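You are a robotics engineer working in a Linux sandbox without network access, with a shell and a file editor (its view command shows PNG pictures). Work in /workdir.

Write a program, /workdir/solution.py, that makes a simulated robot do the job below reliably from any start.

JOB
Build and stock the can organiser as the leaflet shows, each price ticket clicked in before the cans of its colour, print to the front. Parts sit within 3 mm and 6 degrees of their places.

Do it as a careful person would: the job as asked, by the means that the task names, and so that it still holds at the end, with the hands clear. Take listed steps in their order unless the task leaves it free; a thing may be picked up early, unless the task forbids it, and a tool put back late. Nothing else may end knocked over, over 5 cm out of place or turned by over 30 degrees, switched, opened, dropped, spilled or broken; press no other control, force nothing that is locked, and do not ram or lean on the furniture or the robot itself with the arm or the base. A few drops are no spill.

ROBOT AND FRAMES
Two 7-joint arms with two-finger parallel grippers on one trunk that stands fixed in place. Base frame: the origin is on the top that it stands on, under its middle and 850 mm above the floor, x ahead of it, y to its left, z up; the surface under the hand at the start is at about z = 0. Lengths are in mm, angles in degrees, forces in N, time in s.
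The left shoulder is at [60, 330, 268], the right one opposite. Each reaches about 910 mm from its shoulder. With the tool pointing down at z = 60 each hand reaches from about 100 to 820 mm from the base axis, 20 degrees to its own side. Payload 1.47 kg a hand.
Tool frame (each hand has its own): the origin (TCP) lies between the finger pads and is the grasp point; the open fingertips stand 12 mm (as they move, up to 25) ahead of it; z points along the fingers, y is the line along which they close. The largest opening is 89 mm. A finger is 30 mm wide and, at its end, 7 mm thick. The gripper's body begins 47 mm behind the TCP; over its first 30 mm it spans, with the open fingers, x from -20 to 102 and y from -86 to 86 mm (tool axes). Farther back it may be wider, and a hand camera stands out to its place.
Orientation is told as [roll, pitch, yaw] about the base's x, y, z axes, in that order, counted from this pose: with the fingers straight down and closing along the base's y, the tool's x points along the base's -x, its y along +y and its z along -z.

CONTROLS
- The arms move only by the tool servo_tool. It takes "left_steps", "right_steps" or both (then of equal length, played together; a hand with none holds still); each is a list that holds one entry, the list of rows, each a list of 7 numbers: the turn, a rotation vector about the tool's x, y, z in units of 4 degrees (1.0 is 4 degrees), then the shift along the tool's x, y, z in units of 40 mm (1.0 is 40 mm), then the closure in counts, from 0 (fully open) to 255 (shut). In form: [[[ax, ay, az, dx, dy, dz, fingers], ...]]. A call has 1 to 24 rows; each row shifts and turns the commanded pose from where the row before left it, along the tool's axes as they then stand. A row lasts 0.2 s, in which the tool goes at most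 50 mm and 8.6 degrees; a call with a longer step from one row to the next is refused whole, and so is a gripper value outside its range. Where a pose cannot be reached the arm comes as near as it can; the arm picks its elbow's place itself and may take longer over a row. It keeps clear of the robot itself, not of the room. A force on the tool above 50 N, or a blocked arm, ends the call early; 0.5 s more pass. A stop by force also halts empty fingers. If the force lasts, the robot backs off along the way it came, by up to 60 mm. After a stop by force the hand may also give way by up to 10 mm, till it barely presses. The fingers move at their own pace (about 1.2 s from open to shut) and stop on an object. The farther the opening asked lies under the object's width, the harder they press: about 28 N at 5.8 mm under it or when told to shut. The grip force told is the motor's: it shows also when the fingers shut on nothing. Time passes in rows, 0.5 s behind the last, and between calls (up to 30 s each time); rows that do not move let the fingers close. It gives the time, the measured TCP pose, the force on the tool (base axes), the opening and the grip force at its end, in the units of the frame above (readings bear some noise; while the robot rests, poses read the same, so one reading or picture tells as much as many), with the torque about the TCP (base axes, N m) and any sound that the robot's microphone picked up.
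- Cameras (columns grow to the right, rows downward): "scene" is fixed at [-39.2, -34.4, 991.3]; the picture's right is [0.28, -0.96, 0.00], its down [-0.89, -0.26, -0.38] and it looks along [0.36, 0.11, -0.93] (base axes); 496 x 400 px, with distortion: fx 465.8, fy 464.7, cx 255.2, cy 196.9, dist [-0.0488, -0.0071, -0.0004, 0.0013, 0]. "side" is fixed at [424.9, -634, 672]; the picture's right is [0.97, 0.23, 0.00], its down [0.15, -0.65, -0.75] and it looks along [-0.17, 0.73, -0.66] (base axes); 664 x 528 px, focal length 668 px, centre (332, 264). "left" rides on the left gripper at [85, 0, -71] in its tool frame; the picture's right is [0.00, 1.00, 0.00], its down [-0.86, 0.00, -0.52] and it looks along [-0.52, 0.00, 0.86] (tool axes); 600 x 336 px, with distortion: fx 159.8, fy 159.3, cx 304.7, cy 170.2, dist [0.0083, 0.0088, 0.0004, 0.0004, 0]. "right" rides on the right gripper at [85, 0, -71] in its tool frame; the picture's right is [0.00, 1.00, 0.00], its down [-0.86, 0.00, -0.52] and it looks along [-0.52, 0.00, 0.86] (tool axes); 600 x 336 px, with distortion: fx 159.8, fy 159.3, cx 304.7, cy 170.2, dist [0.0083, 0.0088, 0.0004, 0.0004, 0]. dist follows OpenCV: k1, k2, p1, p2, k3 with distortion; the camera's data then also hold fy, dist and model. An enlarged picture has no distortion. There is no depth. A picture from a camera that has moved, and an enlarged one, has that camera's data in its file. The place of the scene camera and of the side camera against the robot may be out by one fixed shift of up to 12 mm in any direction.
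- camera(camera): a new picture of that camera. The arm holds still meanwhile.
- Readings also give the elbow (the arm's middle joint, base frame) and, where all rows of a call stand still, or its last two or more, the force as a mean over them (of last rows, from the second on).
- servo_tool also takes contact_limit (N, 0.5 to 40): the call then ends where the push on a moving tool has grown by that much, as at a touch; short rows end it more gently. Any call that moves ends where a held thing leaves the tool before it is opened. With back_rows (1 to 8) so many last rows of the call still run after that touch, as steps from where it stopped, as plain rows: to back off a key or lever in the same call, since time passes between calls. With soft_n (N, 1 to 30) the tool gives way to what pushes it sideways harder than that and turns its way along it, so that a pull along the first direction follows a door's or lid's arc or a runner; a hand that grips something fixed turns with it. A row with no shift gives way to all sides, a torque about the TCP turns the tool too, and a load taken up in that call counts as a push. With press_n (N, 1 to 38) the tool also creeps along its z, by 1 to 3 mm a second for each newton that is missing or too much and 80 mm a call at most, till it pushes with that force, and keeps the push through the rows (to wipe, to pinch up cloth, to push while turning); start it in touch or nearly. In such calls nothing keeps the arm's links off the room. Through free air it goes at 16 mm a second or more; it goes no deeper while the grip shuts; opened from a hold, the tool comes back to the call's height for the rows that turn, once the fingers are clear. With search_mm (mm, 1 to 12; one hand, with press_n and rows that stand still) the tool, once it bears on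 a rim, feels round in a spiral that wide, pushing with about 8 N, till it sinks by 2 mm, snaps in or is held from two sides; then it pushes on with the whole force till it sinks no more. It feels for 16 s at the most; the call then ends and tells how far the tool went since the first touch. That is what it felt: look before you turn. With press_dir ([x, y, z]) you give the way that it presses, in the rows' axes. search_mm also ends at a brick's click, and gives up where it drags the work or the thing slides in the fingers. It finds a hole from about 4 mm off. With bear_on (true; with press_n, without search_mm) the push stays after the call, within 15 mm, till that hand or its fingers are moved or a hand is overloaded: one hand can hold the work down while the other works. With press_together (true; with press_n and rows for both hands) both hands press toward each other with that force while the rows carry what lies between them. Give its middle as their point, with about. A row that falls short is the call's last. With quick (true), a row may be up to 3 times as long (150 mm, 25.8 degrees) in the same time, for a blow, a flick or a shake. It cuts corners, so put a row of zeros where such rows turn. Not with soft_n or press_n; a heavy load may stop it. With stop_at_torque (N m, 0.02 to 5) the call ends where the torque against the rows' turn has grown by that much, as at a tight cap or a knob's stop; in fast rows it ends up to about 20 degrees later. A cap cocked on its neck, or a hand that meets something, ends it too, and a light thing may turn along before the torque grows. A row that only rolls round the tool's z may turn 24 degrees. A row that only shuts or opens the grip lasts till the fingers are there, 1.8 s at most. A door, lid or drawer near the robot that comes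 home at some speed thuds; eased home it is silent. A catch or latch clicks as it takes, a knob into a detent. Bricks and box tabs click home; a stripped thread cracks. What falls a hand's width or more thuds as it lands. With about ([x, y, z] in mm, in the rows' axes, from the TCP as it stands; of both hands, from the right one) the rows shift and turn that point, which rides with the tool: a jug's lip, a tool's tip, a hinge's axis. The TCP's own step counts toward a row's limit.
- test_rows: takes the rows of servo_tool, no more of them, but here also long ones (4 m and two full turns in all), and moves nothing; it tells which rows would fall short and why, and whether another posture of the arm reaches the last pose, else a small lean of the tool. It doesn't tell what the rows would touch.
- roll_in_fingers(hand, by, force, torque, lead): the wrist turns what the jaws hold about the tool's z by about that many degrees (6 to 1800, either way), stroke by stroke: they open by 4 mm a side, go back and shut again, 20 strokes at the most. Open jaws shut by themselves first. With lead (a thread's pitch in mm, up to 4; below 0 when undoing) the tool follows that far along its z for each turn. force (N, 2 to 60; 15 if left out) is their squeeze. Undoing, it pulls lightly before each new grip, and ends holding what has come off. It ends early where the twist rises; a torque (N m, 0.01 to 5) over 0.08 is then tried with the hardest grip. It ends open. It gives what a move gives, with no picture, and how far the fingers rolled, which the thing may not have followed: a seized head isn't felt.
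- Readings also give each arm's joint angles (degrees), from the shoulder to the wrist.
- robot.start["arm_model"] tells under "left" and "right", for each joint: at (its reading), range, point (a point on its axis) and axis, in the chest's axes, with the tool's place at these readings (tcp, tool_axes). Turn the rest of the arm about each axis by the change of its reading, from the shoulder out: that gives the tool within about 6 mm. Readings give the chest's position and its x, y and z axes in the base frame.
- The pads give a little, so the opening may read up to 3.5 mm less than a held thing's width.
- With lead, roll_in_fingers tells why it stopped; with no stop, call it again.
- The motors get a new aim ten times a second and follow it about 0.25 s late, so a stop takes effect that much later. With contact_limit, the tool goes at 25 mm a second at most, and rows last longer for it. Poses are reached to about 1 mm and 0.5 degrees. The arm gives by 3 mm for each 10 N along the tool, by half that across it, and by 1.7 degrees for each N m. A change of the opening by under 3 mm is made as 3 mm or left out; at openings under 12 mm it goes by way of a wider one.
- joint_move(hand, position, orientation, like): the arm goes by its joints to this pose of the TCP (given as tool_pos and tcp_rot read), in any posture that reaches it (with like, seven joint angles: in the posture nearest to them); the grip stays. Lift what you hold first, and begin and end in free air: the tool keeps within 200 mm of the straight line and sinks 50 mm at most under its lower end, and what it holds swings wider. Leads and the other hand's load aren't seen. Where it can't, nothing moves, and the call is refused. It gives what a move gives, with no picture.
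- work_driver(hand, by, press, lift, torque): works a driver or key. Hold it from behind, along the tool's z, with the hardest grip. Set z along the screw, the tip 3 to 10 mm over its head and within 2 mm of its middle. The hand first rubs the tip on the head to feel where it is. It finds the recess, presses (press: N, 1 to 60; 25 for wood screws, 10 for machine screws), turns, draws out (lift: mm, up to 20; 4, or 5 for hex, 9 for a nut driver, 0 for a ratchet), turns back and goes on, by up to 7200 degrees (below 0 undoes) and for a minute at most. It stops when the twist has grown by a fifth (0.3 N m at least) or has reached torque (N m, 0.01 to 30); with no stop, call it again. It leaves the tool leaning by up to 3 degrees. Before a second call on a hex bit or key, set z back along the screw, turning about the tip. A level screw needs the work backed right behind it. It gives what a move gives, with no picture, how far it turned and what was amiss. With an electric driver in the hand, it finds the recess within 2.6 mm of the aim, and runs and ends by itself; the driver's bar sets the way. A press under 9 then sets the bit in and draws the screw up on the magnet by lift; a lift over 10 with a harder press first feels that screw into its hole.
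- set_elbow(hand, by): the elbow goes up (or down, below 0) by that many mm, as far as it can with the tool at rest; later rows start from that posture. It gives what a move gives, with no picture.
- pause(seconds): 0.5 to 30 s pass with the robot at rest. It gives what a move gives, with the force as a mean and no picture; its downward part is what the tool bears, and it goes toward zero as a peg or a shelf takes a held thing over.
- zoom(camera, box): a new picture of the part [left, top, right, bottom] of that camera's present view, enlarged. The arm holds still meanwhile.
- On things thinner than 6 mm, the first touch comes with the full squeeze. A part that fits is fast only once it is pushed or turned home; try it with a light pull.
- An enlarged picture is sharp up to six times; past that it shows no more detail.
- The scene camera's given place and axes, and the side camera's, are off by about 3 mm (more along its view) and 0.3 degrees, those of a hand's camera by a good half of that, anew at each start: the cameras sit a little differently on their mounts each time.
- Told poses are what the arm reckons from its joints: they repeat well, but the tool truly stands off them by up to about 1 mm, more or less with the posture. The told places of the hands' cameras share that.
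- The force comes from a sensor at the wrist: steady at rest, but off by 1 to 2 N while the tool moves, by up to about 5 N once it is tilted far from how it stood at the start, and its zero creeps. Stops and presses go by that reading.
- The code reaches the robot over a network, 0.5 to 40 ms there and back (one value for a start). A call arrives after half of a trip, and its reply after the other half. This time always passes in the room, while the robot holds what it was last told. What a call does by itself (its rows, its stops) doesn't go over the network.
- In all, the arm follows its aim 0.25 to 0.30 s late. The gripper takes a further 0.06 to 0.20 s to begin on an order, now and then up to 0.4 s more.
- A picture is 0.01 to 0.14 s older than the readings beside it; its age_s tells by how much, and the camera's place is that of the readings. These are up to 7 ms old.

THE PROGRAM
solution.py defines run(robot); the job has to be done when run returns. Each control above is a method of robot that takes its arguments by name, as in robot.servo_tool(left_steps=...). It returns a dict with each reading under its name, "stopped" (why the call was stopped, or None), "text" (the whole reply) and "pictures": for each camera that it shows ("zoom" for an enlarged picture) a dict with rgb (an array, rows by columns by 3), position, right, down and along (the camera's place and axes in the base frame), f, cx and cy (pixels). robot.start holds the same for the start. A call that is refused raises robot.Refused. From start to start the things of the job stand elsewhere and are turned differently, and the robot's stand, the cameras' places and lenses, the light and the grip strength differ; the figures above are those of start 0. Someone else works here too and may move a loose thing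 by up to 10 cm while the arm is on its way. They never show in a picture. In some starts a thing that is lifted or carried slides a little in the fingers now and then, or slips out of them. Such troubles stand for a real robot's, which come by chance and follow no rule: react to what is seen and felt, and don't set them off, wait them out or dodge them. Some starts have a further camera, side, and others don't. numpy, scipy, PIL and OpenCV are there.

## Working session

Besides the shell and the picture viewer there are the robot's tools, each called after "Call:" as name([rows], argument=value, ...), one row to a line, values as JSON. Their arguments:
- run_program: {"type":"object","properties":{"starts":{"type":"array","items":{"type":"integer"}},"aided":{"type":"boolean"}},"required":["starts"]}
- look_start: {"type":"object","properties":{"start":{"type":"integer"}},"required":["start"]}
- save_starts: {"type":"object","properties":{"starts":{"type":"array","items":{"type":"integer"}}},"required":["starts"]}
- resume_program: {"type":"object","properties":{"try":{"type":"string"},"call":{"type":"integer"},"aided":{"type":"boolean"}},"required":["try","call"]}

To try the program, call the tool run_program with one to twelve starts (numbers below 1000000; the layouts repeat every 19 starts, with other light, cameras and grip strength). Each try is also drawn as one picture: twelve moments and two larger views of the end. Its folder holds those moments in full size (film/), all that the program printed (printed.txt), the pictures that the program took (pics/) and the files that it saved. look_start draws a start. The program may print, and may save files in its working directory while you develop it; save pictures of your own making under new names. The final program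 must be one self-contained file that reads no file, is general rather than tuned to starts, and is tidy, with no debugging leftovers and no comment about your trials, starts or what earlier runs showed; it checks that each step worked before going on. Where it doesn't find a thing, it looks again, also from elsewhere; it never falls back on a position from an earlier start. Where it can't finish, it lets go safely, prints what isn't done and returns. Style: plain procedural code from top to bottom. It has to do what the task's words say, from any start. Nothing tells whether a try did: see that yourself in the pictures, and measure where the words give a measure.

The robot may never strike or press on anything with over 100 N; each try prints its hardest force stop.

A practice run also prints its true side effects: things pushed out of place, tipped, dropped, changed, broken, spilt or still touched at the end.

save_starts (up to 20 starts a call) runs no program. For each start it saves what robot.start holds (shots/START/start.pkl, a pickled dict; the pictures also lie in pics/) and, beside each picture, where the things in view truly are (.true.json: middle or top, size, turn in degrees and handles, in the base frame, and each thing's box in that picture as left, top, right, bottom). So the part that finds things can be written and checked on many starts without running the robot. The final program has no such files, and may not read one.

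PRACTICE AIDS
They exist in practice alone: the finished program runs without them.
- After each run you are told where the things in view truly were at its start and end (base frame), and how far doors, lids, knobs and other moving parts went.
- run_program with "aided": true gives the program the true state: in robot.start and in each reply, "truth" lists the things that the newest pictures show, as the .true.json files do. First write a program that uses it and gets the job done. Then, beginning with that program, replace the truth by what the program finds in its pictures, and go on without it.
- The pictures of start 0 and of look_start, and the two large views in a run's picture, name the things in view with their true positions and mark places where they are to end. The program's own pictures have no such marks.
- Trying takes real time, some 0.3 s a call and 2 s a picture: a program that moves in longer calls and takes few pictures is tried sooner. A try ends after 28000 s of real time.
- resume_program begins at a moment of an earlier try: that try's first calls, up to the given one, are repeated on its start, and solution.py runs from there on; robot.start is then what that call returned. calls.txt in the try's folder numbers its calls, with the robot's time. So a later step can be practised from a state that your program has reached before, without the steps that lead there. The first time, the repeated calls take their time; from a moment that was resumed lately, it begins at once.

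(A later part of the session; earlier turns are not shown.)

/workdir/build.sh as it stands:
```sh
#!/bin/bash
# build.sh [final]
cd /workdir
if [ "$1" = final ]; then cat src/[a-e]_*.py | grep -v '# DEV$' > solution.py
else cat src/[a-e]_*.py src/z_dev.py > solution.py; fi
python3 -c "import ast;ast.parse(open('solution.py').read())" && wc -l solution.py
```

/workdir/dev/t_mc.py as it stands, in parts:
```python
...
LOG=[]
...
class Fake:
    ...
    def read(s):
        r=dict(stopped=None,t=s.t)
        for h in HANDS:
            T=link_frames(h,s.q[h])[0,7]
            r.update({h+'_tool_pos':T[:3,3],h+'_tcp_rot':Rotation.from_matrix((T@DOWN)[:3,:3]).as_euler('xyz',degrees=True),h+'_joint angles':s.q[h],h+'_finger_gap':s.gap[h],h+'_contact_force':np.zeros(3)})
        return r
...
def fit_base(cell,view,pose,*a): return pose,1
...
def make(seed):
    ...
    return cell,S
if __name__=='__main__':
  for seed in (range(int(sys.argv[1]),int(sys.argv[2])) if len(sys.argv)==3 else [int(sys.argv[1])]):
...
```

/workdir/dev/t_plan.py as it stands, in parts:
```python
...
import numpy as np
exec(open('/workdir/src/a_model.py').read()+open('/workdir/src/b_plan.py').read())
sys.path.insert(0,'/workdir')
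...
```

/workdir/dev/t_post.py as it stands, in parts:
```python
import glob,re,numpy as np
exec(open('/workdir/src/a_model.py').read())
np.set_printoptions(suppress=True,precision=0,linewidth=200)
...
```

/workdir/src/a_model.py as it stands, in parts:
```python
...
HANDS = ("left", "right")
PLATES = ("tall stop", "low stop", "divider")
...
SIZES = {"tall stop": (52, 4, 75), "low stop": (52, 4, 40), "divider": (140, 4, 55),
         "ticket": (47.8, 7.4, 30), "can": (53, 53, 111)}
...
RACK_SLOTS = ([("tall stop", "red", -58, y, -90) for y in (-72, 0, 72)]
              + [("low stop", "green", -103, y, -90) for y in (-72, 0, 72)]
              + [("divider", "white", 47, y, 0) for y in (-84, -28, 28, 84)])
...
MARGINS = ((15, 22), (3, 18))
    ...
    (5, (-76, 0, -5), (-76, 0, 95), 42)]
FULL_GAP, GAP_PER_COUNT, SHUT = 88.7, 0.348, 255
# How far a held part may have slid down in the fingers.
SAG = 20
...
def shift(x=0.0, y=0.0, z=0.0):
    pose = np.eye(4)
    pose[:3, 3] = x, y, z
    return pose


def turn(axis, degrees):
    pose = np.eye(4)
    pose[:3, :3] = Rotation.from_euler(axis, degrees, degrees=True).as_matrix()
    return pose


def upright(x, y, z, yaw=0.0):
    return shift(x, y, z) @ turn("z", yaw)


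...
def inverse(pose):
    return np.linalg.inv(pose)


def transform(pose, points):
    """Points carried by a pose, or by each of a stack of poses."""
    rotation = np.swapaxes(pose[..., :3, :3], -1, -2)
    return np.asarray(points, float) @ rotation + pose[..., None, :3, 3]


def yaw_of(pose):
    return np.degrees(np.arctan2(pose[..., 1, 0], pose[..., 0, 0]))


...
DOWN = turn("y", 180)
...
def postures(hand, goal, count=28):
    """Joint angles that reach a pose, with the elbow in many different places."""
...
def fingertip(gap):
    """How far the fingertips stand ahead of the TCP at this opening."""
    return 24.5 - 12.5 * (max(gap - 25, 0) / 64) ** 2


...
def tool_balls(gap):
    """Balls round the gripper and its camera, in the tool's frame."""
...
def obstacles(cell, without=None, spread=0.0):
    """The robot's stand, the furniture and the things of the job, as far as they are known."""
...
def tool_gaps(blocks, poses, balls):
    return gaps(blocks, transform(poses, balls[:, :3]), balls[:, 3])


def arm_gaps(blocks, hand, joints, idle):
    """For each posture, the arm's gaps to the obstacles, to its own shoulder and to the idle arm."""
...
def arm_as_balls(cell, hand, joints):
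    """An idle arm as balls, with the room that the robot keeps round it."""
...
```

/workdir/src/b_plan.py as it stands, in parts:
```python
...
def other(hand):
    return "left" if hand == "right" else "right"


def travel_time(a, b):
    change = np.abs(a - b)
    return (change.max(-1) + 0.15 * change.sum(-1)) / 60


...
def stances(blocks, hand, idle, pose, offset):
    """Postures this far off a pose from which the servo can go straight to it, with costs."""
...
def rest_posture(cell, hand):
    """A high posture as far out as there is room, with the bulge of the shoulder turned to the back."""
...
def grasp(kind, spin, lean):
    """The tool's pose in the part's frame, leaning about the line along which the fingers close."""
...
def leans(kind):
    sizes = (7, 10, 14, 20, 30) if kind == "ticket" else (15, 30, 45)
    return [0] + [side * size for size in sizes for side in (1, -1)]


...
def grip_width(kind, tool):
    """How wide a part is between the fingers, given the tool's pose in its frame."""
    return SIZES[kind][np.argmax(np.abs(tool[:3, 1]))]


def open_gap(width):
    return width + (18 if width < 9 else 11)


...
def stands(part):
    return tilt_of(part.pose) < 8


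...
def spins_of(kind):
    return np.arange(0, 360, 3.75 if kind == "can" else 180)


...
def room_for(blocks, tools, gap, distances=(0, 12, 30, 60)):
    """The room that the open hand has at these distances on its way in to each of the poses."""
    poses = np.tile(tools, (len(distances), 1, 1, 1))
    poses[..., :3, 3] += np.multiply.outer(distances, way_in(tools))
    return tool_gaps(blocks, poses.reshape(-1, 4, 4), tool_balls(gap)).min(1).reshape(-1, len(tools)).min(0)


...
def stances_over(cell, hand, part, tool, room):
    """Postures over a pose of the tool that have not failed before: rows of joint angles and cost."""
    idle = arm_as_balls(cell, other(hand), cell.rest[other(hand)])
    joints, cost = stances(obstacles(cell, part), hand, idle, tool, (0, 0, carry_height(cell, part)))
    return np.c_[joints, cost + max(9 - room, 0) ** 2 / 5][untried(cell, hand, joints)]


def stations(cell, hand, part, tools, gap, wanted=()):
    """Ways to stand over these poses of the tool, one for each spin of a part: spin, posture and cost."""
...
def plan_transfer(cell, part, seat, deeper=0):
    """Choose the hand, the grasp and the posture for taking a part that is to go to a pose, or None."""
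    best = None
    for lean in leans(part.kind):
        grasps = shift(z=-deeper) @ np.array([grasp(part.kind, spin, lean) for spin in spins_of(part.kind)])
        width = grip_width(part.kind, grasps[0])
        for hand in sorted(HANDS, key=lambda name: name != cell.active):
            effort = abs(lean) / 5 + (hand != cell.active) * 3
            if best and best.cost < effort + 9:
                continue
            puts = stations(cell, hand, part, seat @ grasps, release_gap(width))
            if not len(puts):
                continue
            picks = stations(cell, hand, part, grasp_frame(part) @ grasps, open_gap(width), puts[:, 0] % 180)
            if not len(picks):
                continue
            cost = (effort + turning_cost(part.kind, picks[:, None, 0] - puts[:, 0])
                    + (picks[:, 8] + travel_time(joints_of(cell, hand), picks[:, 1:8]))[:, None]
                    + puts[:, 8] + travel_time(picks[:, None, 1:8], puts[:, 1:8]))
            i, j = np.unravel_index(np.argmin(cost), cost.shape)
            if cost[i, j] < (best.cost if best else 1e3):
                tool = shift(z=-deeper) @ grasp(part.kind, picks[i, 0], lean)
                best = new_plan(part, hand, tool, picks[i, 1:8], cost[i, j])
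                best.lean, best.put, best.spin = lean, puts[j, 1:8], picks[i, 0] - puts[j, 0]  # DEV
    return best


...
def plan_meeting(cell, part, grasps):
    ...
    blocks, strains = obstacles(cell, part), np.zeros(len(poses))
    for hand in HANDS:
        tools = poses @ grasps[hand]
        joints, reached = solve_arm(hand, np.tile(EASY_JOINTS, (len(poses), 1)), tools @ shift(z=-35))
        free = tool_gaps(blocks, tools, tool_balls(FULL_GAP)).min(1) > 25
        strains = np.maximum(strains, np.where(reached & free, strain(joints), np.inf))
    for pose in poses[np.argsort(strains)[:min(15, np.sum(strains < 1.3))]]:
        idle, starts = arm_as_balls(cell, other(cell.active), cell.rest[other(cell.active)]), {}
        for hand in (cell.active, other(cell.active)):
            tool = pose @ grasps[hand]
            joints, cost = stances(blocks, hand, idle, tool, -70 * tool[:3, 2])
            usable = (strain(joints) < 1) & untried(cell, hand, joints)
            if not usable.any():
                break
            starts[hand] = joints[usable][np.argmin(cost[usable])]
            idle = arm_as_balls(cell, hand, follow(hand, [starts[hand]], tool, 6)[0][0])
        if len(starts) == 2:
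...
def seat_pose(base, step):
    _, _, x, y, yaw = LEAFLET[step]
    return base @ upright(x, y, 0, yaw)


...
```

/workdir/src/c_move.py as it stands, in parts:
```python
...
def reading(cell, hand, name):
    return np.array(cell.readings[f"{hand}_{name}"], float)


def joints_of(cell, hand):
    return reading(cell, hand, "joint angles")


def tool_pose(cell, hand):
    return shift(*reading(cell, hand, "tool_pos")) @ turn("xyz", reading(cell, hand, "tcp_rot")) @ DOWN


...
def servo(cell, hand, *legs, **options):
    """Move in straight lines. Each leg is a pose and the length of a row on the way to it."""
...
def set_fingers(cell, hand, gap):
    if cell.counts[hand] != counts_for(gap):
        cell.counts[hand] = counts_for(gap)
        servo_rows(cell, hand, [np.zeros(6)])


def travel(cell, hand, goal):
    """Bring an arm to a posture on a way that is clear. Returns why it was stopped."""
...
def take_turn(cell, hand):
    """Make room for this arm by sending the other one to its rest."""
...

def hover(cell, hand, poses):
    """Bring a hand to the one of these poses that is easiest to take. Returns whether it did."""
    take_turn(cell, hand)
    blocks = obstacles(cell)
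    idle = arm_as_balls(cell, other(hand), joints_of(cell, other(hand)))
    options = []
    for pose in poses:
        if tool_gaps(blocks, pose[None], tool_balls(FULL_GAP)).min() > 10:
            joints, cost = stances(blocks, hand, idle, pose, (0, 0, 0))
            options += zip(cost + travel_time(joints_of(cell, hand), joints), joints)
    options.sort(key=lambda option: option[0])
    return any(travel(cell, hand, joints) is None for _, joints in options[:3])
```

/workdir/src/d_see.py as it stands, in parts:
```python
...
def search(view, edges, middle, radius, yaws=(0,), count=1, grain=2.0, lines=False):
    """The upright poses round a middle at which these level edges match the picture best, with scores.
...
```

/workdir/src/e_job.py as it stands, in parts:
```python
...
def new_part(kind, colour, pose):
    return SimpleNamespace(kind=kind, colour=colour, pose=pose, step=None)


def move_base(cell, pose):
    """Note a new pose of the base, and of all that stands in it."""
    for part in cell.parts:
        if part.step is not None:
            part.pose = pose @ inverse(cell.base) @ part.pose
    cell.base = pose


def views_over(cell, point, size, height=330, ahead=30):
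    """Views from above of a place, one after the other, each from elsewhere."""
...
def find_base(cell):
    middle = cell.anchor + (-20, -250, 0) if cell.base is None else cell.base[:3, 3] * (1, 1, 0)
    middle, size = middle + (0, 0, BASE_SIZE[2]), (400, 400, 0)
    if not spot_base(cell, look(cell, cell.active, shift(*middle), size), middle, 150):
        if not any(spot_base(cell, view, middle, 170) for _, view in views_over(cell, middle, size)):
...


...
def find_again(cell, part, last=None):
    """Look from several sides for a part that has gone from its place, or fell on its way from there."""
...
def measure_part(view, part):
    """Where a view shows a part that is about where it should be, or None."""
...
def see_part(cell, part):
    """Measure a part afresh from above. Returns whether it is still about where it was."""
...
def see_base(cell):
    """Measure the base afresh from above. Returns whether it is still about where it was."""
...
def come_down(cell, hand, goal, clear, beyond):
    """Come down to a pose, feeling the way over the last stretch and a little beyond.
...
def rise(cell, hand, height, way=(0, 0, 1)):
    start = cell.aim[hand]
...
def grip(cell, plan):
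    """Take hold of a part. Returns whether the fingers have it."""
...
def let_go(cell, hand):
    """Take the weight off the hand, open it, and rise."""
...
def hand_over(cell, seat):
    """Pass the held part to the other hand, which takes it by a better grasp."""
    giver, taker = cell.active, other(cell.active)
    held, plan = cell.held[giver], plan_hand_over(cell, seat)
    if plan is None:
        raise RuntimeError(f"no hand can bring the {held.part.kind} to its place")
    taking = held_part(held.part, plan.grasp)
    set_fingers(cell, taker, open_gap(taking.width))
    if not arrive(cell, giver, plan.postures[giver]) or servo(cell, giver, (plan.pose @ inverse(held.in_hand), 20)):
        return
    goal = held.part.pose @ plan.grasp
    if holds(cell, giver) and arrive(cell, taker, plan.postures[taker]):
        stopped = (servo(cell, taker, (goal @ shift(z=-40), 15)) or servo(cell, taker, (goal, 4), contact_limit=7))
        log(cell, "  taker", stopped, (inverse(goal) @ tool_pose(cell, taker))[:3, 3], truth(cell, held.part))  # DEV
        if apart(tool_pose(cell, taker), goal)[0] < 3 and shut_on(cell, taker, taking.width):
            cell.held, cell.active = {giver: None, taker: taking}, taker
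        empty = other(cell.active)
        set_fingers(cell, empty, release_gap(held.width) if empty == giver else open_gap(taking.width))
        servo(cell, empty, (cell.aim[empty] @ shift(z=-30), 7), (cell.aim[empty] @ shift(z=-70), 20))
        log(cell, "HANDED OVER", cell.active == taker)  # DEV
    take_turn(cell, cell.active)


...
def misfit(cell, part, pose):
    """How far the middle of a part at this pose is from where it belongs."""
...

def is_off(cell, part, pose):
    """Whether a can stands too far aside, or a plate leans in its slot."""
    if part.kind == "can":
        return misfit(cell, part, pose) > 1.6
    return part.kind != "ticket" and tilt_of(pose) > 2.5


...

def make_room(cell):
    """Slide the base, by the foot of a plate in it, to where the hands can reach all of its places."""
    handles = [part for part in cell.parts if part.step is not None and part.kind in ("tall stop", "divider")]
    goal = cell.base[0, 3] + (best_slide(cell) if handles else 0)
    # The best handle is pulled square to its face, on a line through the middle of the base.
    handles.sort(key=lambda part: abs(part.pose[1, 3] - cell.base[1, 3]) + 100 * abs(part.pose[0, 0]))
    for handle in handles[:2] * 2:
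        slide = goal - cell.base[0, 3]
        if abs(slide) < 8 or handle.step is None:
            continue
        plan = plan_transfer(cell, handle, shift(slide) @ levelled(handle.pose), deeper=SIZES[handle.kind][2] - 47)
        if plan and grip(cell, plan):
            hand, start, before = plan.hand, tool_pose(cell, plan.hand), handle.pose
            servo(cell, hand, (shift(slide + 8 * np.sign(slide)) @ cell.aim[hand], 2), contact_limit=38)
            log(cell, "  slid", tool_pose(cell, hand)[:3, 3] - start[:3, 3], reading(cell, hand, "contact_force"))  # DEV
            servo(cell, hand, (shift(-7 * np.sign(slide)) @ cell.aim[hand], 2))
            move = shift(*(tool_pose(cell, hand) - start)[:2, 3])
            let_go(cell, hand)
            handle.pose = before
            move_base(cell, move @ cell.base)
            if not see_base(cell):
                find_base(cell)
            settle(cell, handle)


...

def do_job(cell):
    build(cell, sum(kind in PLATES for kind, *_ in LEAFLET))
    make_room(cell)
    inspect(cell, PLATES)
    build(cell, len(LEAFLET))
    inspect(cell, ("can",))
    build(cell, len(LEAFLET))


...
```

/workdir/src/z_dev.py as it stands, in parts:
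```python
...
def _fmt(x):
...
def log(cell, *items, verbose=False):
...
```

```bash
cd /workdir && cp -r src src_bak_029 && python3 - <<'EOF'
import re
p='src/c_move.py'; s=open(p).read()
old=s[s.index('def hover('):]
new='''def hover(cell, hand, poses, height=0):
    """Bring a hand this high over the one of these poses that is easiest to take. Returns whether it did."""
    blocks = obstacles(cell)
    idle = arm_as_balls(cell, other(hand), cell.rest[other(hand)])
    options = []
    for pose in poses:
        if tool_gaps(blocks, shift(z=height) @ pose[None], tool_balls(FULL_GAP)).min() > 10:
            joints, cost = stances(blocks, hand, idle, pose, (0, 0, height))
            options += zip(cost + travel_time(joints_of(cell, hand), joints), joints)
    if options:
        take_turn(cell, hand)
    options.sort(key=lambda option: option[0])
    return any(travel(cell, hand, joints) is None for _, joints in options[:3])
'''
s=s.replace(old,new); open(p,'w').write(s)

p='src/b_plan.py'; s=open(p).read()
s=s.replace('''def travel_time(a, b):''','''def active_first(cell):
    return cell.active, other(cell.active)


def travel_time(a, b):''')
s=s.replace('for hand in sorted(HANDS, key=lambda name: name != cell.active):','for hand in active_first(cell):')
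s=s.replace('for hand in (cell.active, other(cell.active)):','for hand in active_first(cell):')
open(p,'w').write(s)

p='src/e_job.py'; s=open(p).read()
s=s.replace("giver, taker = cell.active, other(cell.active)","giver, taker = active_first(cell)")
old=s[s.index('def is_off('):s.index('def make_room(')]
new='''def overhang(cell, part, pose):
    """How far the top of a plate at this pose stands behind its slot, or before it."""
    top = transform(pose, [(0, 0, SIZES[part.kind][2])])
    return transform(inverse(seat_pose(cell.base, part.step)), top)[0, 1]


def is_off(cell, part, pose):
    """Whether a can stands too far aside, or a plate leans in its slot."""
    if part.kind == "can":
        return misfit(cell, part, pose) > 1.6
    return part.kind in PLATES and abs(overhang(cell, part, pose)) > 2.3


def move_can(cell, part):
    """Move a can over to the middle of its place. Returns whether a hand could get at it."""
    plan = plan_transfer(cell, part, part.pose)
    if not plan or not grip(cell, plan):
        return False
    pose = upright(*seat_pose(cell.base, part.step)[:3, 3], yaw_of(part.pose))
    servo(cell, plan.hand, (shift(z=2) @ cell.aim[plan.hand], 2))
    come_down(cell, plan.hand, pose @ inverse(cell.held[plan.hand].in_hand), 2, 5)
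    let_go(cell, plan.hand)
    part.pose = pose
    return True


def push_upright(cell, part):
    """Push the top of a leaning plate back with the side of the fingers. Returns whether a hand could get at it."""
    seat, gap, stroke, height = seat_pose(cell.base, part.step), 16, 11, 70
    away = seat[:3, 1] * np.sign(overhang(cell, part, part.pose))
    top = shift(*away * (FINGER_WIDTH / 2 + 2 + stroke)) @ seat @ shift(z=SIZES[part.kind][2] - 10)
    tools = np.array([top @ turn("z", spin) @ DOWN @ shift(z=-fingertip(gap)) for spin in (90, -90)])
    tools = tools[room_for(obstacles(cell, part), tools, gap) > 1]
    if not any(hover(cell, hand, tools, height) for hand in active_first(cell)):
        return False
    hand, over = cell.active, cell.aim[cell.active]
    beside = shift(z=-height) @ over
    set_fingers(cell, hand, gap)
    above = come_down(cell, hand, beside, 16, 0)
    if above is not None and above < 4:
        servo(cell, hand, (shift(*away * -stroke) @ beside, 1), contact_limit=5)
        log(cell, "  pushed", (tool_pose(cell, hand) - beside)[:3, 3], reading(cell, hand, "contact_force"))  # DEV
        servo(cell, hand, (beside, 3))
    rise(cell, hand, over[2, 3] - cell.aim[hand][2, 3])
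    part.pose = seat
    return True


def look_from_behind(cell, part):
    """Bring a camera over a part in the organiser, from where the cans hide least. Returns whether it did."""
    poses = [upright(*part.pose[:2, 3], 250, yaw_of(cell.base) + yaw) @ shift(30) @ DOWN
             for yaw in range(105, 256, 25)]
    return any(hover(cell, hand, poses) for hand in active_first(cell))


def settle(cell, part):
    """Check a part that has been put in, and right it if need be. One that is out of its place is loose again."""
    stocked = any(item.kind == "can" and item.step is not None for item in cell.parts)
    for _ in range(3):
        if not see_part(cell, part) and (part.kind == "can" or not stocked):
            if not see_base(cell):
                find_base(cell)
            find_again(cell, part, part.pose[:3, 3])
        log(cell, "  check", inverse(seat_pose(cell.base, part.step)) @ part.pose, misfit(cell, part, part.pose), overhang(cell, part, part.pose))  # DEV
        if misfit(cell, part, part.pose) > 7 or not stands(part):
            log(cell, "OUT OF ITS PLACE")  # DEV
            part.step = None
            return
        if not is_off(cell, part, part.pose):
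            return
        log(cell, "RIGHTING", part.step)  # DEV
        if part.kind == "can":
            move_can(cell, part)
        elif not push_upright(cell, part) or not look_from_behind(cell, part):
            return


def inspect(cell, kinds):
    """Look the organiser over from two sides, and see to the parts of these kinds that seem to be off."""
    parts = [part for part in cell.parts if part.step is not None and part.kind in kinds]
    measured = []
    for _, view in islice(views_over(cell, cell.base[:3, 3], (230, 230, 111), 270), 2):
        pose, share = fit_base(cell, view, cell.base)
        if share > 0.45:
            move_base(cell, pose)
            measured.append([measure_part(view, part) for part in parts])
            log(cell, "inspect", share, [pose is not None and (misfit if part.kind == "can" else overhang)(cell, part, pose) for part, pose in zip(parts, measured[-1])])  # DEV
    for part, poses in zip(parts, zip(*measured)):
        off = [is_off(cell, part, pose) for pose in poses if pose is not None]
        if (all(off) or any(off) and part.kind in PLATES) and look_from_behind(cell, part):
            log(cell, "suspect", part.step)  # DEV
            settle(cell, part)


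'''
s=s.replace(old,new)
s=s.replace('inspect(cell, ("can",))','inspect(cell, ("can", "tall stop"))')
open(p,'w').write(s)
p='src/a_model.py'; s=open(p).read()
s=s.replace("FULL_GAP, GAP_PER_COUNT, SHUT = 88.7, 0.348, 255","FULL_GAP, GAP_PER_COUNT, SHUT = 88.7, 0.348, 255\nFINGER_WIDTH = 30")
open(p,'w').write(s)
EOF
grep -n "hover(" src/*.py
```

```text
src/c_move.py:115:def hover(cell, hand, poses, height=0):
src/e_job.py:24:            if hover(cell, hand, poses):
src/e_job.py:75:        if not hover(cell, hand, [upright(x, y, 200, yaw) @ shift(out) @ DOWN for yaw in yaws for out in (20, -20)]):
src/e_job.py:492:    if not any(hover(cell, hand, tools, height) for hand in active_first(cell)):
src/e_job.py:511:    return any(hover(cell, hand, poses) for hand in active_first(cell))
```

```bash
cd /workdir && python3 - <<'EOF'
p='src/e_job.py'; s=open(p).read()
old=s[s.index('def move_can('):s.index('def push_upright(')]
new='''def move_can(cell, part):
    """Move a can over to the middle of its place. Returns whether a hand could get at it."""
    plan = plan_transfer(cell, part, part.pose)
    if plan and grip(cell, plan):
        pose = upright(*seat_pose(cell.base, part.step)[:3, 3], yaw_of(part.pose))
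        servo(cell, plan.hand, (shift(z=2) @ cell.aim[plan.hand], 2))
        come_down(cell, plan.hand, pose @ inverse(cell.held[plan.hand].in_hand), 2, 5)
        let_go(cell, plan.hand)
        part.pose = pose
    return plan is not None


'''
s=s.replace(old,new)
s=s.replace('''        if part.kind == "can":
            move_can(cell, part)
        elif not push_upright(cell, part) or not look_from_behind(cell, part):
            return
''','''        righting = move_can if part.kind == "can" else push_upright
        if not righting(cell, part):
            return
''')
s=s.replace('''    part.pose = seat
    return True


def look_from_behind''','''    part.pose = seat
    return look_from_behind(cell, part)


def look_from_behind''')
# order: look_from_behind before push_upright
a=s.index('def look_from_behind('); b=s.index('def settle(')
blk=s[a:b]; s=s[:a]+s[b:]
s=s.replace('def move_can(',blk+'def move_can(')
open(p,'w').write(s)
p='dev/t_mc.py'; s=open(p).read()
s=s.replace("        do_job(cell)\n","""        do_job(cell)
        for p in cell.parts:
            if p.kind=='tall stop':
                p.pose=seat_pose(cell.base,p.step)@turn('x',-5)
                if not push_upright(cell,p): LOG.append('NO PUSH %d %s'%(p.step,np.allclose(p.pose,seat_pose(cell.base,p.step))))
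""")
open(p,'w').write(s)
EOF
./build.sh; export OMP_NUM_THREADS=1 OPENBLAS_NUM_THREADS=1; (timeout 500 python3 dev/t_mc.py 0 12 > v/mc_a.txt & timeout 500 python3 dev/t_mc.py 28 40 > v/mc_b.txt; wait); cut -c1-200 v/mc_a.txt v/mc_b.txt
```

```text
2107 solution.py
0 ok S [ 50 150] base <331.0 212.0 18.0|11.6> slid 0 x0 maxcost 17 stopovers 0 t 437 cpu 27 []
1 ok S [  0 150] base <314.2 200.1 18.0|-0.8> slid 0 x0 maxcost 18 stopovers 0 t 423 cpu 22 []
2 ok S [50 50] base <268.2 87.0 18.0|6.4> slid 0 x0 maxcost 16 stopovers 0 t 412 cpu 25 []
3 ok S [50  0] base <311.9 40.9 18.0|-0.7> slid 0 x0 maxcost 18 stopovers 0 t 436 cpu 29 []
4 ok S [ 50 200] base <360.3 241.5 18.0|-3.5> slid 0 x0 maxcost 14 stopovers 0 t 407 cpu 24 []
5 ok S [ 50 200] base <301.3 236.7 18.0|178.8> slid 0 x0 maxcost 18 stopovers 0 t 431 cpu 27 []
6 ok S [  0 150] base <291.1 197.2 18.0|3.7> slid 26 x1 maxcost 20 stopovers 0 t 448 cpu 29 []
7 ok S [ 50 150] base <240.8 215.4 18.0|3.7> slid 71 x1 maxcost 19 stopovers 0 t 437 cpu 24 []
8 ok S [50 50] base <305.7 98.8 18.0|87.0> slid 0 x0 maxcost 13 stopovers 0 t 431 cpu 24 []
9 ok S [  0 200] base <319.1 269.0 18.0|101.6> slid -25 x1 maxcost 12 stopovers 0 t 419 cpu 26 []
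10 ok S [ 50 200] base <343.4 266.1 18.0|-100.2> slid 0 x0 maxcost 16 stopovers 0 t 409 cpu 22 []
11 ok S [0 0] base <200.6 39.8 18.0|4.3> slid 0 x0 maxcost 31 stopovers 0 t 451 cpu 29 []
28 ok S [  0 200] base <321.4 270.2 18.0|-1.7> slid 26 x1 maxcost 15 stopovers 0 t 423 cpu 23 []
29 ok S [50  0] base <299.1 49.1 18.0|85.2> slid 0 x0 maxcost 18 stopovers 0 t 418 cpu 27 []
30 ok S [ 0 50] base <239.0 89.1 18.0|10.3> slid 0 x0 maxcost 30 stopovers 0 t 460 cpu 32 []
31 ok S [  0 200] base <197.7 241.5 18.0|-12.9> slid 127 x2 maxcost 21 stopovers 0 t 444 cpu 28 []
32 ok S [50  0] base <385.0 59.8 18.0|103.2> slid -26 x1 maxcost 17 stopovers 0 t 439 cpu 38 []
33 ok S [ 50 100] base <353.5 155.1 18.0|86.1> slid 0 x0 maxcost 11 stopovers 0 t 402 cpu 21 []
34 ok S [0 0] base <322.1 68.3 18.0|2.9> slid 0 x0 maxcost 18 stopovers 1 t 453 cpu 34 []
35 ok S [  0 100] base <258.0 168.6 18.0|-5.0> slid 26 x1 maxcost 24 stopovers 0 t 438 cpu 30 []
36 ok S [ 0 50] base <270.3 117.4 18.0|-179.7> slid 0 x0 maxcost 25 stopovers 0 t 435 cpu 36 []
37 ok S [  0 200] base <337.1 237.4 18.0|-0.5> slid 0 x0 maxcost 17 stopovers 0 t 440 cpu 26 []
38 ok S [  0 100] base <315.3 153.4 18.0|-12.9> slid 0 x0 maxcost 28 stopovers 0 t 426 cpu 48 []
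39 ok S [ 50 150] base <262.7 193.5 18.0|-81.8> slid 0 x0 maxcost 16 stopovers 0 t 412 cpu 23 []
```

```bash
cd /workdir && export OMP_NUM_THREADS=1 OPENBLAS_NUM_THREADS=1; (python3 dev/t_mc.py 27 > v/m27.txt; python3 dev/t_mc.py 142 > v/m142.txt) & python3 dev/t_mc.py 25 > v/m25.txt; wait; cut -c1-160 v/m27.txt v/m25.txt v/m142.txt
```

```text
27 FAIL no hand can bring a green low stop to its place step [5] S [  0 200] base <191.5 242.4 18.0|8.1> slid 0 x0 maxcost 30 stopovers 0 t 130 cpu 10 []
calibration view right <191.5 242.4 18.0|8.1> 1
calibration view right <191.5 242.4 18.0|8.1> 1
correction (0.00 0.00 0.00) 0.00
calibration view left <191.5 242.4 18.0|8.1> 1
calibration view left <191.5 242.4 18.0|8.1> 1
correction (0.00 0.00 0.00) 0.00
0 tall stop red left lean 0 cost 8.5 None
1 tall stop red left lean 0 cost 4.9 None
2 tall stop red left lean -15 cost 10.6 None
3 low stop green left lean 15 cost 11.2 None
   slide 0 inf
   slide 25 inf
   slide -25 inf
   slide 45 inf
   slide -45 inf
   slide 70 inf
   slide 100 inf
4 low stop green right lean 45 cost 29.8 None
   slide 0 inf
   slide 25 inf
   slide -25 inf
   slide 45 inf
   slide -45 inf
   slide 70 inf
   slide 100 inf
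25 FAIL no hand can bring a green low stop to its place step [5] S [0 0] base <338.6 64.1 18.0|-3.1> slid 0 x0 maxcost 24 stopovers 0 t 126 cpu 80 []
calibration view right <338.6 64.1 18.0|-3.1> 1
calibration view right <338.6 64.1 18.0|-3.1> 1
correction (0.00 0.00 0.00) 0.00
calibration view left <338.6 64.1 18.0|-3.1> 1
calibration view left <338.6 64.1 18.0|-3.1> 1
correction (0.00 0.00 0.00) 0.00
0 tall stop red right lean 15 cost 11.0 None
1 tall stop red right lean 15 cost 19.1 None
2 tall stop red right lean 15 cost 6.8 None
   slide 0 16.8
3 low stop green left lean -45 cost 23.8 None
4 low stop green right lean 0 cost 7.3 None
   slide 0 inf
   slide 25 inf
   slide -25 inf
   slide 45 inf
   slide -45 inf
   slide 70 inf
   slide 100 inf
142 FAIL no hand can bring a green low stop to its place step [5] S [0 0] base <224.2 44.4 18.0|11.4> slid 0 x0 maxcost 19 stopovers 0 t 115 cpu 69 []
calibration view right <224.2 44.4 18.0|11.4> 1
calibration view right <224.2 44.4 18.0|11.4> 1
correction (0.00 0.00 0.00) 0.00
calibration view left <224.2 44.4 18.0|11.4> 1
calibration view left <224.2 44.4 18.0|11.4> 1
correction (0.00 0.00 0.00) 0.00
0 tall stop red right lean 15 cost 12.4 None
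1 tall stop red right lean 0 cost 4.5 None
2 tall stop red right lean 0 cost 1.8 None
3 low stop green right lean 30 cost 19.3 None
4 low stop green right lean 0 cost 1.9 None
   slide 0 inf
   slide 25 inf
   slide -25 inf
   slide 45 inf
   slide -45 inf
   slide 70 inf
   slide 100 inf
```

```bash
cd /workdir && export OMP_NUM_THREADS=1 OPENBLAS_NUM_THREADS=1; python3 - <<'EOF'
import glob,re
seen={}
for d in sorted(glob.glob('runs/0*_start*')):
    k=int(d.split('start')[1])
    try: L=open(d+'/log.txt').read().splitlines()
    except: continue
    r=[l for l in L if ' rack ' in l]; b=[l for l in L if 'base spotted' in l]
    c=[float(l.split('cost ')[1].split()[0]) for l in L if ' cost ' in l]
    if r and b and int(d[5:8])>=24: seen.setdefault(k%19,[]).append((k,re.search('<.*?>',r[-1]).group(0),re.search('<.*?>',b[0]).group(0),max(c or [0]),sum('slid (' in l for l in L),sum(' cost ' in l and l.endswith('>') for l in L)))
for k in sorted(seen):
    for x in seen[k][-2:]: print(k,*x)
EOF
```

```text
0 0 <308.8 306.1 16.0|-0.1> <286.9 56.6 18.0|0.5> 32.9 0 0
0 114 <303.2 309.7 16.0|-0.0> <282.1 58.5 18.0|0.5> 25.8 0 1
1 58 <292.9 306.4 16.0|-3.1> <263.8 46.7 18.0|-4.0> 27.2 0 1
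1 115 <295.0 304.7 16.0|-3.1> <265.1 46.0 18.0|-4.2> 27.4 0 1
2 116 <310.7 305.3 16.0|2.9> <251.7 71.5 18.0|-94.8> 16.8 0 1
3 60 <295.4 509.6 16.0|4.0> <284.5 255.3 18.0|1.8> 21.5 3 0
3 117 <293.6 509.4 16.0|4.0> <283.3 253.6 18.0|1.9> 19.2 1 0
4 4 <309.7 502.0 16.0|-0.0> <260.0 262.9 18.0|1.8> 32.1 1 0
4 118 <306.9 505.9 16.0|-0.3> <256.2 264.0 18.0|1.5> 20.4 1 0
5 100 <355.8 364.3 16.0|-3.1> <238.8 95.7 18.0|6.1> 15.8 0 0
6 101 <362.0 521.3 16.0|-3.2> <326.5 259.9 18.0|-4.2> 17.9 0 0
7 7 <317.3 360.6 16.0|2.2> <318.2 102.1 18.0|2.8> 19.8 0 0
7 102 <311.6 362.3 16.0|2.3> <312.7 102.6 18.0|2.9> 20.3 0 0
8 103 <303.2 503.5 16.0|0.1> <251.0 257.3 18.0|2.9> 16.8 2 0
8 122 <307.4 505.5 16.0|-0.1> <254.8 257.5 18.0|2.8> 21.7 1 0
9 123 <296.1 403.5 16.0|-5.5> <265.9 149.3 18.0|-2.9> 31.2 0 0
10 105 <308.1 457.4 16.0|0.1> <292.2 207.5 18.0|-2.5> 18.8 1 0
11 11 <341.2 350.4 16.0|-1.2> <327.2 103.9 18.0|-3.4> 22.7 0 0
11 106 <341.1 353.3 16.0|-1.3> <326.7 105.0 18.0|-3.4> 17.0 0 0
12 107 <299.7 465.3 16.0|0.1> <320.2 220.8 18.0|93.5> 12.1 0 0
12 126 <299.2 463.3 16.0|0.1> <319.4 220.6 18.0|93.5> 14.5 1 0
13 108 <307.2 505.4 16.0|-0.1> <252.7 231.3 18.0|97.5> 15.3 0 0
13 127 <306.3 504.5 16.0|0.1> <252.6 231.5 18.0|97.7> 14.5 0 0
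14 14 <306.8 353.8 16.0|-0.0> <332.8 100.6 18.0|-0.6> 35.1 0 0
14 109 <305.9 354.3 16.0|-0.2> <331.5 100.5 18.0|-0.8> 20.5 0 0
15 15 <349.2 507.7 16.0|1.2> <354.1 259.7 18.0|-1.5> 32.7 0 0
15 110 <352.3 512.8 16.0|1.3> <357.4 262.7 18.0|-1.4> 15.1 0 0
16 111 <305.7 503.3 16.0|0.0> <263.2 242.3 18.0|88.4> 21.1 0 0
16 130 <307.0 506.9 16.0|0.0> <264.0 246.6 18.0|88.3> 50.7 0 0
17 112 <309.5 501.8 16.0|-0.2> <285.4 253.1 18.0|0.0> 18.6 1 0
18 113 <308.7 314.9 16.0|-5.3> <232.1 43.8 18.0|-103.1> 23.0 0 1
```

```bash
cd /workdir && export OMP_NUM_THREADS=1 OPENBLAS_NUM_THREADS=1; cat > dev/t_low.py <<'EOF'
import sys
src=open('/workdir/dev/t_mc.py').read(); exec(src[:src.index("if __name__")])
for seed in map(int,sys.argv[1:]):
    cell,S=make(seed); cell.rest={h:rest_posture(cell,h) for h in HANDS}
    print(seed,'rack',_fmt(cell.parts[0].pose@inverse(upright(-58,-72,0,-90))),'rest',cell.rest['left'])
    cell.parts=[p for p in cell.parts if p.kind!='tall stop']
    for cell.margins in MARGINS:
      for p in [p for p in cell.parts if p.kind=='low stop']:
        out=[]
        for hand in HANDS:
            for lean in leans(p.kind)+[60,-60]:
                g=np.array([grasp(p.kind,s,lean) for s in spins_of(p.kind)])
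                st=stations(cell,hand,p,p.pose@g,22)
                if len(st): out.append('%s%d:%.0f'%(hand[0],lean,st[:,8].min()))
        print('  ',_fmt(p.pose),out)
EOF
python3 dev/t_low.py 25 142 113 127
```

```text
25 rack <293.0 300.2 16.0|-1.3> rest [  85.   -8.  -60.   85.    0.   95. -130.]
   <188.4 230.6 16.0|-91.3> ['l30:1', 'l-30:1', 'l45:2', 'l-45:0', 'l60:2', 'r0:1', 'r15:1', 'r-15:0', 'r30:1', 'r-30:2', 'r45:1', 'r-45:1', 'r60:2']
   <190.0 302.6 16.0|-91.3> ['l45:3', 'l-45:3', 'r45:8', 'r-45:8']
   <191.7 374.6 16.0|-91.3> []
   <188.4 230.6 16.0|-91.3> ['l30:1', 'l-30:1', 'l45:2', 'l-45:0', 'l60:2', 'r0:0', 'r15:0', 'r-15:0', 'r30:1', 'r-30:2', 'r45:1', 'r-45:1', 'r60:2']
   <190.0 302.6 16.0|-91.3> ['l45:3', 'l-45:3', 'r30:9', 'r-30:9', 'r45:6', 'r-45:6']
   <191.7 374.6 16.0|-91.3> []
142 rack <296.2 310.5 16.0|4.6> rest [  85.   -8.  -60.   85.    0.   95. -130.]
   <199.3 230.5 16.0|-85.4> ['l30:0', 'l-30:0', 'l45:2', 'l-45:4', 'l60:2', 'r0:0', 'r15:0', 'r-15:0', 'r30:0', 'r-30:0', 'r45:1', 'r-45:4', 'r60:1']
   <193.6 302.3 16.0|-85.4> ['l45:1', 'l-45:2', 'r15:10', 'r-15:10', 'r30:7', 'r-30:7', 'r45:4', 'r-45:5']
   <187.8 374.0 16.0|-85.4> []
   <199.3 230.5 16.0|-85.4> ['l30:0', 'l-30:0', 'l45:2', 'l-45:4', 'l60:2', 'r0:0', 'r15:0', 'r-15:0', 'r30:0', 'r-30:0', 'r45:1', 'r-45:4', 'r60:1']
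   <193.6 302.3 16.0|-85.4> ['l45:1', 'l-45:2', 'r15:8', 'r-15:8', 'r30:5', 'r-30:5', 'r45:3', 'r-45:3']
   <187.8 374.0 16.0|-85.4> []
113 rack <297.5 298.5 16.0|1.1> rest [  85.   -8.  -60.   85.    0.   95. -130.]
   <195.9 224.5 16.0|-88.9> ['l30:0', 'l-30:0', 'l45:2', 'l-45:4', 'l60:2', 'r0:0', 'r15:0', 'r-15:0', 'r30:1', 'r-30:1', 'r45:1', 'r-45:4', 'r60:3']
   <194.5 296.5 16.0|-88.9> ['l45:1', 'l-45:1', 'r15:9', 'r-15:9', 'r30:6', 'r-30:6', 'r45:4', 'r-45:4']
   <193.2 368.5 16.0|-88.9> []
   <195.9 224.5 16.0|-88.9> ['l30:0', 'l-30:0', 'l45:2', 'l-45:4', 'l60:2', 'r0:0', 'r15:0', 'r-15:0', 'r30:1', 'r-30:1', 'r45:1', 'r-45:4', 'r60:3']
   <194.5 296.5 16.0|-88.9> ['l45:1', 'l-45:1', 'r15:8', 'r-15:8', 'r30:5', 'r-30:5', 'r45:3', 'r-45:3']
   <193.2 368.5 16.0|-88.9> []
127 rack <299.3 302.2 16.0|4.1> rest [  85.   -8.  -60.   85.    0.   95. -130.]
   <201.7 223.0 16.0|-85.9> ['l15:7', 'l-15:7', 'l30:0', 'l-30:0', 'l45:2', 'l-45:1', 'l60:1', 'r0:0', 'r15:0', 'r-15:0', 'r30:1', 'r-30:1', 'r45:1', 'r-45:2', 'r60:1']
   <196.6 294.8 16.0|-85.9> ['l45:1', 'l-45:1', 'r15:7', 'r-15:7', 'r30:4', 'r-30:4', 'r45:3', 'r-45:3']
   <191.4 366.6 16.0|-85.9> []
   <201.7 223.0 16.0|-85.9> ['l15:7', 'l-15:7', 'l30:0', 'l-30:0', 'l45:2', 'l-45:1', 'l60:1', 'r0:0', 'r15:0', 'r-15:0', 'r30:1', 'r-30:1', 'r45:1', 'r-45:2', 'r60:1']
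   <196.6 294.8 16.0|-85.9> ['l45:1', 'l-45:0', 'r0:9', 'r15:6', 'r-15:6', 'r30:3', 'r-30:3', 'r45:2', 'r-45:2']
   <191.4 366.6 16.0|-85.9> []
```

```bash
cd /workdir && export OMP_NUM_THREADS=1 OPENBLAS_NUM_THREADS=1; cat > dev/t_low2.py <<'EOF'
import sys
src=open('/workdir/dev/t_mc.py').read(); exec(src[:src.index("if __name__")])
cell,S=make(25); cell.margins=MARGINS[1]
for x,y,yaw in [(293,300,-1.3),(293,306.4,-3.1),(295,304.7,-3.1),(290,303,-3.1),(290,309,-3.1),(303,310,0),(300,306,0),(296,310,4.6),(308,305,2.9)]:
    rack=upright(x,y,16,yaw); cell.anchor=rack[:3,3]*(1,1,0)
    cell.parts=[new_part(k,c,rack@upright(x,y,0,yaw)) for k,c,x,y,yaw in RACK_SLOTS]
    p=cell.parts[5]; cell.parts=cell.parts[5:]
    cell.rest={h:rest_posture(cell,h) for h in HANDS}
    print('rack',_fmt(rack),_fmt(p.pose))
    for hand in HANDS:
        out=[]
        for lean in leans(p.kind)+[55,-55]:
            g=np.array([grasp(p.kind,s,lean) for s in spins_of(p.kind)])
            room=room_for(obstacles(cell,p),p.pose@g,22)
            st=stations(cell,hand,p,p.pose@g,22)
            out.append('%d:room %s %s'%(lean,room.round().astype(int),'%.0f'%st[:,8].min() if len(st) else '-'))
        print('   ',hand,' '.join(out if hand=='left' else [o.split(':')[0]+':'+o.split()[-1] for o in out]))
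EOF
python3 dev/t_low2.py; grep -h "low stop" runs/029_start11{3,4,5,6}/log.txt | cut -c1-120
```

```text
rack <293.0 300.0 16.0|-1.3> <191.7 374.3 16.0|-91.3>
    left 0:room [ 2 19] - 15:room [13 19] - -15:room [-19  13] - 30:room [  9 -31] - -30:room [-32   9] - 45:room [  8 -75] - -45:room [-75   8] - 55:room [  7 -57] - -55:room [-57  -1] -
    right 0:- 15:- -15:- 30:- -30:- 45:- -45:- 55:- -55:-
rack <293.0 306.4 16.0|-3.1> <194.0 383.9 16.0|-93.1>
    left 0:room [-1 27] - 15:room [17 16] - -15:room [-22  17] - 30:room [ 14 -34] - -30:room [-35  14] - 45:room [ 10 -72] - -45:room [-72  10] - 55:room [  9 -60] - -55:room [-60  -1] -
    right 0:- 15:- -15:- 30:- -30:- 45:- -45:- 55:- -55:-
rack <295.0 304.7 16.0|-3.1> <196.0 382.2 16.0|-93.1>
    left 0:room [-1 27] - 15:room [19 16] - -15:room [-22  19] - 30:room [ 15 -34] - -30:room [-35  15] - 45:room [ 12 -72] - -45:room [-72  12] - 55:room [ 11 -60] - -55:room [-60  -1] -
    right 0:- 15:10 -15:10 30:- -30:- 45:- -45:- 55:- -55:-
rack <290.0 303.0 16.0|-3.1> <191.0 380.5 16.0|-93.1>
    left 0:room [-1 22] - 15:room [14 16] - -15:room [-22  14] - 30:room [ 10 -34] - -30:room [-35  10] - 45:room [  7 -72] - -45:room [-72   7] - 55:room [  6 -60] - -55:room [-60  -1] -
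    right 0:- 15:- -15:- 30:- -30:- 45:- -45:- 55:- -55:-
rack <290.0 309.0 16.0|-3.1> <191.0 386.5 16.0|-93.1>
    left 0:room [-1 26] - 15:room [15 16] - -15:room [-22  15] - 30:room [ 11 -34] - -30:room [-35  11] - 45:room [  8 -72] - -45:room [-72   8] - 55:room [  6 -60] - -55:room [-60  -1] -
    right 0:- 15:- -15:- 30:- -30:- 45:- -45:- 55:- -55:-
rack <303.0 310.0 16.0|0.0> <200.0 382.0 16.0|-90.0>
    left 0:room [ 4 27] - 15:room [24 22] - -15:room [-17  24] - 30:room [ 20 -29] - -30:room [-30  20] - 45:room [ 17 -72] - -45:room [-72  17] - 55:room [ 17 -55] 10 -55:room [-55  -1] 28
    right 0:- 15:8 -15:8 30:- -30:- 45:- -45:- 55:- -55:-
rack <300.0 306.0 16.0|0.0> <197.0 378.0 16.0|-90.0>
    left 0:room [ 4 25] - 15:room [19 22] - -15:room [-17  19] - 30:room [ 16 -29] - -30:room [-30  16] - 45:room [ 14 -72] - -45:room [-72  14] - 55:room [ 14 -55] 11 -55:room [-55  -1] 30
    right 0:- 15:10 -15:10 30:- -30:- 45:- -45:- 55:- -55:-
rack <296.0 310.0 16.0|4.6> <187.6 373.5 16.0|-85.4>
    left 0:room [ 9 13] - 15:room [ 9 19] - -15:room [-8  9] - 30:room [  7 -20] - -30:room [-21   7] - 45:room [  7 -64] - -45:room [-64   7] - 55:room [  8 -63] - -55:room [-63  -1] -
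    right 0:- 15:- -15:- 30:- -30:- 45:- -45:- 55:- -55:-
rack <308.0 305.0 16.0|2.9> <201.5 371.7 16.0|-87.1>
    left 0:room [ 9 26] - 15:room [22 25] - -15:room [-12  22] - 30:room [ 20 -24] - -30:room [-25  20] - 45:room [ 20 -67] - -45:room [-67  20] - 55:room [ 21 -60] 7 -55:room [-60  -1] 26
    right 0:- 15:9 -15:9 30:- -30:- 45:- -45:- 55:- -55:-
 159 #127 v32 3 low stop green right lean 15 cost 11.8 None
 188 #148 v35 4 low stop green left lean -45 cost 23.0 None
 228 #172 v38 5 low stop green right lean 0 cost 10.4 None
 171 #139 v35 3 low stop green right lean 15 cost 16.6 None
 200 #158 v38 4 low stop green right lean -15 cost 15.5 None
 227 #177 v41 5 low stop green right lean 0 cost 2.3 None
 161 #125 v29 3 low stop green left lean -45 cost 27.4 None
 202 #149 v32 4 low stop green right lean 0 cost 9.3 None
 238 #173 v35 5 low stop green right lean 15 cost 15.8 None
 159 #130 v32 3 low stop green right lean 15 cost 16.8 None
 186 #149 v35 4 low stop green right lean 0 cost 12.0 None
 212 #167 v38 5 low stop green right lean 0 cost 3.7 None
```

```bash
cd /workdir && export OMP_NUM_THREADS=1 OPENBLAS_NUM_THREADS=1; cat > dev/t_low3.py <<'EOF'
import sys
src=open('/workdir/dev/t_mc.py').read(); exec(src[:src.index("if __name__")])
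np.set_printoptions(suppress=True,precision=0,linewidth=200)
cell,S=make(25); cell.margins=MARGINS[1]
for x,y,yaw in [(290,306,-3.1),(293,300,-1.3)]:
    rack=upright(x,y,16,yaw); cell.anchor=rack[:3,3]*(1,1,0)
    cell.parts=[new_part(k,c,rack@upright(x,y,0,yaw)) for k,c,x,y,yaw in RACK_SLOTS]
    p=cell.parts[5]; cell.parts=cell.parts[5:]
    cell.rest={h:rest_posture(cell,h) for h in HANDS}
    print('rack',_fmt(rack),_fmt(p.pose),cell.rest['left'])
    blocks=obstacles(cell,p)
    G={('face',l,s):grasp(p.kind,s,l) for l in (0,8,15,22,30,45,55,-8,-15,-22,-30,-45,-55) for s in (0,180)}
    G.update({('edge',l,s):grasp(p.kind,s,l) for l in (0,15,30,45,-15,-30,-45) for s in (90,-90)})
    for hand in HANDS:
        idle=arm_as_balls(cell,other(hand),cell.rest[other(hand)])
        for key,g in G.items():
            room=room_for(blocks,(p.pose@g)[None],open_gap(grip_width(p.kind,g)))[0]
            if room<0: continue
            res=[]
            for z in (0,109):
                q=postures(hand,shift(z=z)@p.pose@g,60)
                if not len(q): res.append('none'); continue
                A=arm_gaps(blocks,hand,q,idle); i=A.min(1).argmax(); j=A[i].argmin()
                res.append('%.0f(%s)'%(A[i].min(),{A.shape[1]-1:'idle',A.shape[1]-2:'own'}.get(j,j)))
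            st=stances_over(cell,hand,p,p.pose@g,room)
            print('  ',hand,key,'room %.0f'%room,*res,'OK %.0f'%st[:,7].min() if len(st) else '')
EOF
python3 dev/t_low3.py
```

```text
rack <290.0 306.0 16.0|-3.1> <191.0 383.5 16.0|-93.1> [  85.   -8.  -60.   85.    0.   95. -130.]
   left ('face', 0, 180) room 24 none 12(8) 
   left ('face', 8, 0) room 13 none 15(own) 
   left ('face', 8, 180) room 26 none 25(own) 
   left ('face', 15, 0) room 14 none -31(10) 
   left ('face', 15, 180) room 16 none 3(8) 
   left ('face', 22, 0) room 12 none -59(10) 
   left ('face', 30, 0) room 10 none -67(10) 
   left ('face', 45, 0) room 7 none -24(10) 
   left ('face', 55, 0) room 6 -74(8) 0(own) 
   left ('face', -8, 180) room 19 none 15(own) 
   left ('face', -15, 180) room 14 none -31(10) 
   left ('face', -22, 180) room 12 none -59(10) 
   left ('face', -30, 180) room 10 none -67(10) 
   left ('face', -45, 180) room 7 none -24(10) 
   left ('edge', 0, -90) room 24 none 20(own) 
   left ('edge', 15, 90) room 2 -44(own) 7(own) 
   left ('edge', 15, -90) room 2 none none 
   left ('edge', 30, 90) room 24 32(own) 33(own) OK 2
   left ('edge', 45, 90) room 1 44(22) 50(4) OK 18
   left ('edge', -15, -90) room 18 -44(own) 50(4) 
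   right ('face', 0, 180) room 24 none none 
   right ('face', 8, 0) room 13 11(idle) 6(idle) OK 11
   right ('face', 8, 180) room 26 none none 
   right ('face', 15, 0) room 14 8(idle) 1(idle) 
   right ('face', 15, 180) room 16 none none 
   right ('face', 22, 0) room 12 9(idle) -1(idle) 
   right ('face', 30, 0) room 10 9(idle) -3(idle) 
   right ('face', 45, 0) room 7 17(idle) -7(idle) 
   right ('face', 55, 0) room 6 27(idle) -8(idle) 
   right ('face', -8, 180) room 19 11(idle) 6(idle) 
   right ('face', -15, 180) room 14 8(idle) 1(idle) 
   right ('face', -22, 180) room 12 9(idle) -1(idle) 
   right ('face', -30, 180) room 10 9(idle) -3(idle) 
   right ('face', -45, 180) room 7 17(idle) -7(idle) 
   right ('edge', 0, -90) room 24 none none 
   right ('edge', 15, 90) room 2 none none 
   right ('edge', 15, -90) room 2 -44(idle) none 
   right ('edge', 30, 90) room 24 none none 
   right ('edge', 45, 90) room 1 none none 
   right ('edge', -15, -90) room 18 none none 
rack <293.0 300.0 16.0|-1.3> <191.7 374.3 16.0|-91.3> [  85.   -8.  -60.   85.    0.   95. -130.]
   left ('face', 0, 0) room 2 none 14(own) 
   left ('face', 0, 180) room 19 none 7(8) 
   left ('face', 8, 0) room 16 none -2(10) 
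   left ('face', 8, 180) room 23 none 18(own) 
   left ('face', 15, 0) room 13 none -39(10) 
   left ('face', 15, 180) room 19 none 6(8) 
   left ('face', 22, 0) room 11 none -53(10) 
   left ('face', 30, 0) room 9 none -51(10) 
   left ('face', 45, 0) room 8 -77(8) 1(own) 
   left ('face', 55, 0) room 7 43(own) 2(own) 
   left ('face', -8, 180) room 16 none -2(10) 
   left ('face', -15, 180) room 13 none -39(10) 
   left ('face', -22, 180) room 11 none -53(10) 
   left ('face', -30, 180) room 9 none -51(10) 
   left ('face', -45, 180) room 8 -77(8) 1(own) 
   left ('edge', 0, -90) room 19 none 15(own) 
   left ('edge', 30, 90) room 23 28(own) 29(own) OK 3
   left ('edge', 45, 90) room 1 44(22) 50(4) OK 21
   left ('edge', -15, -90) room 18 -44(own) 48(own) 
   right ('face', 0, 0) room 2 16(idle) none 
   right ('face', 0, 180) room 19 -2(idle) none 
   right ('face', 8, 0) room 16 12(idle) 2(idle) 
   right ('face', 8, 180) room 23 none none 
   right ('face', 15, 0) room 13 11(idle) -1(idle) 
   right ('face', 15, 180) room 19 none none 
   right ('face', 22, 0) room 11 11(idle) -3(idle) 
   right ('face', 30, 0) room 9 13(idle) -5(idle) 
   right ('face', 45, 0) room 8 23(idle) -7(idle) 
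   right ('face', 55, 0) room 7 35(idle) -6(idle) 
   right ('face', -8, 180) room 16 12(idle) 2(idle) 
   right ('face', -15, 180) room 13 11(idle) -1(idle) 
   right ('face', -22, 180) room 11 11(idle) -3(idle) 
   right ('face', -30, 180) room 9 13(idle) -5(idle) 
   right ('face', -45, 180) room 8 23(idle) -7(idle) 
   right ('edge', 0, -90) room 19 17(idle) none 
   right ('edge', 30, 90) room 23 none none 
   right ('edge', 45, 90) room 1 none none 
   right ('edge', -15, -90) room 18 none none 
```

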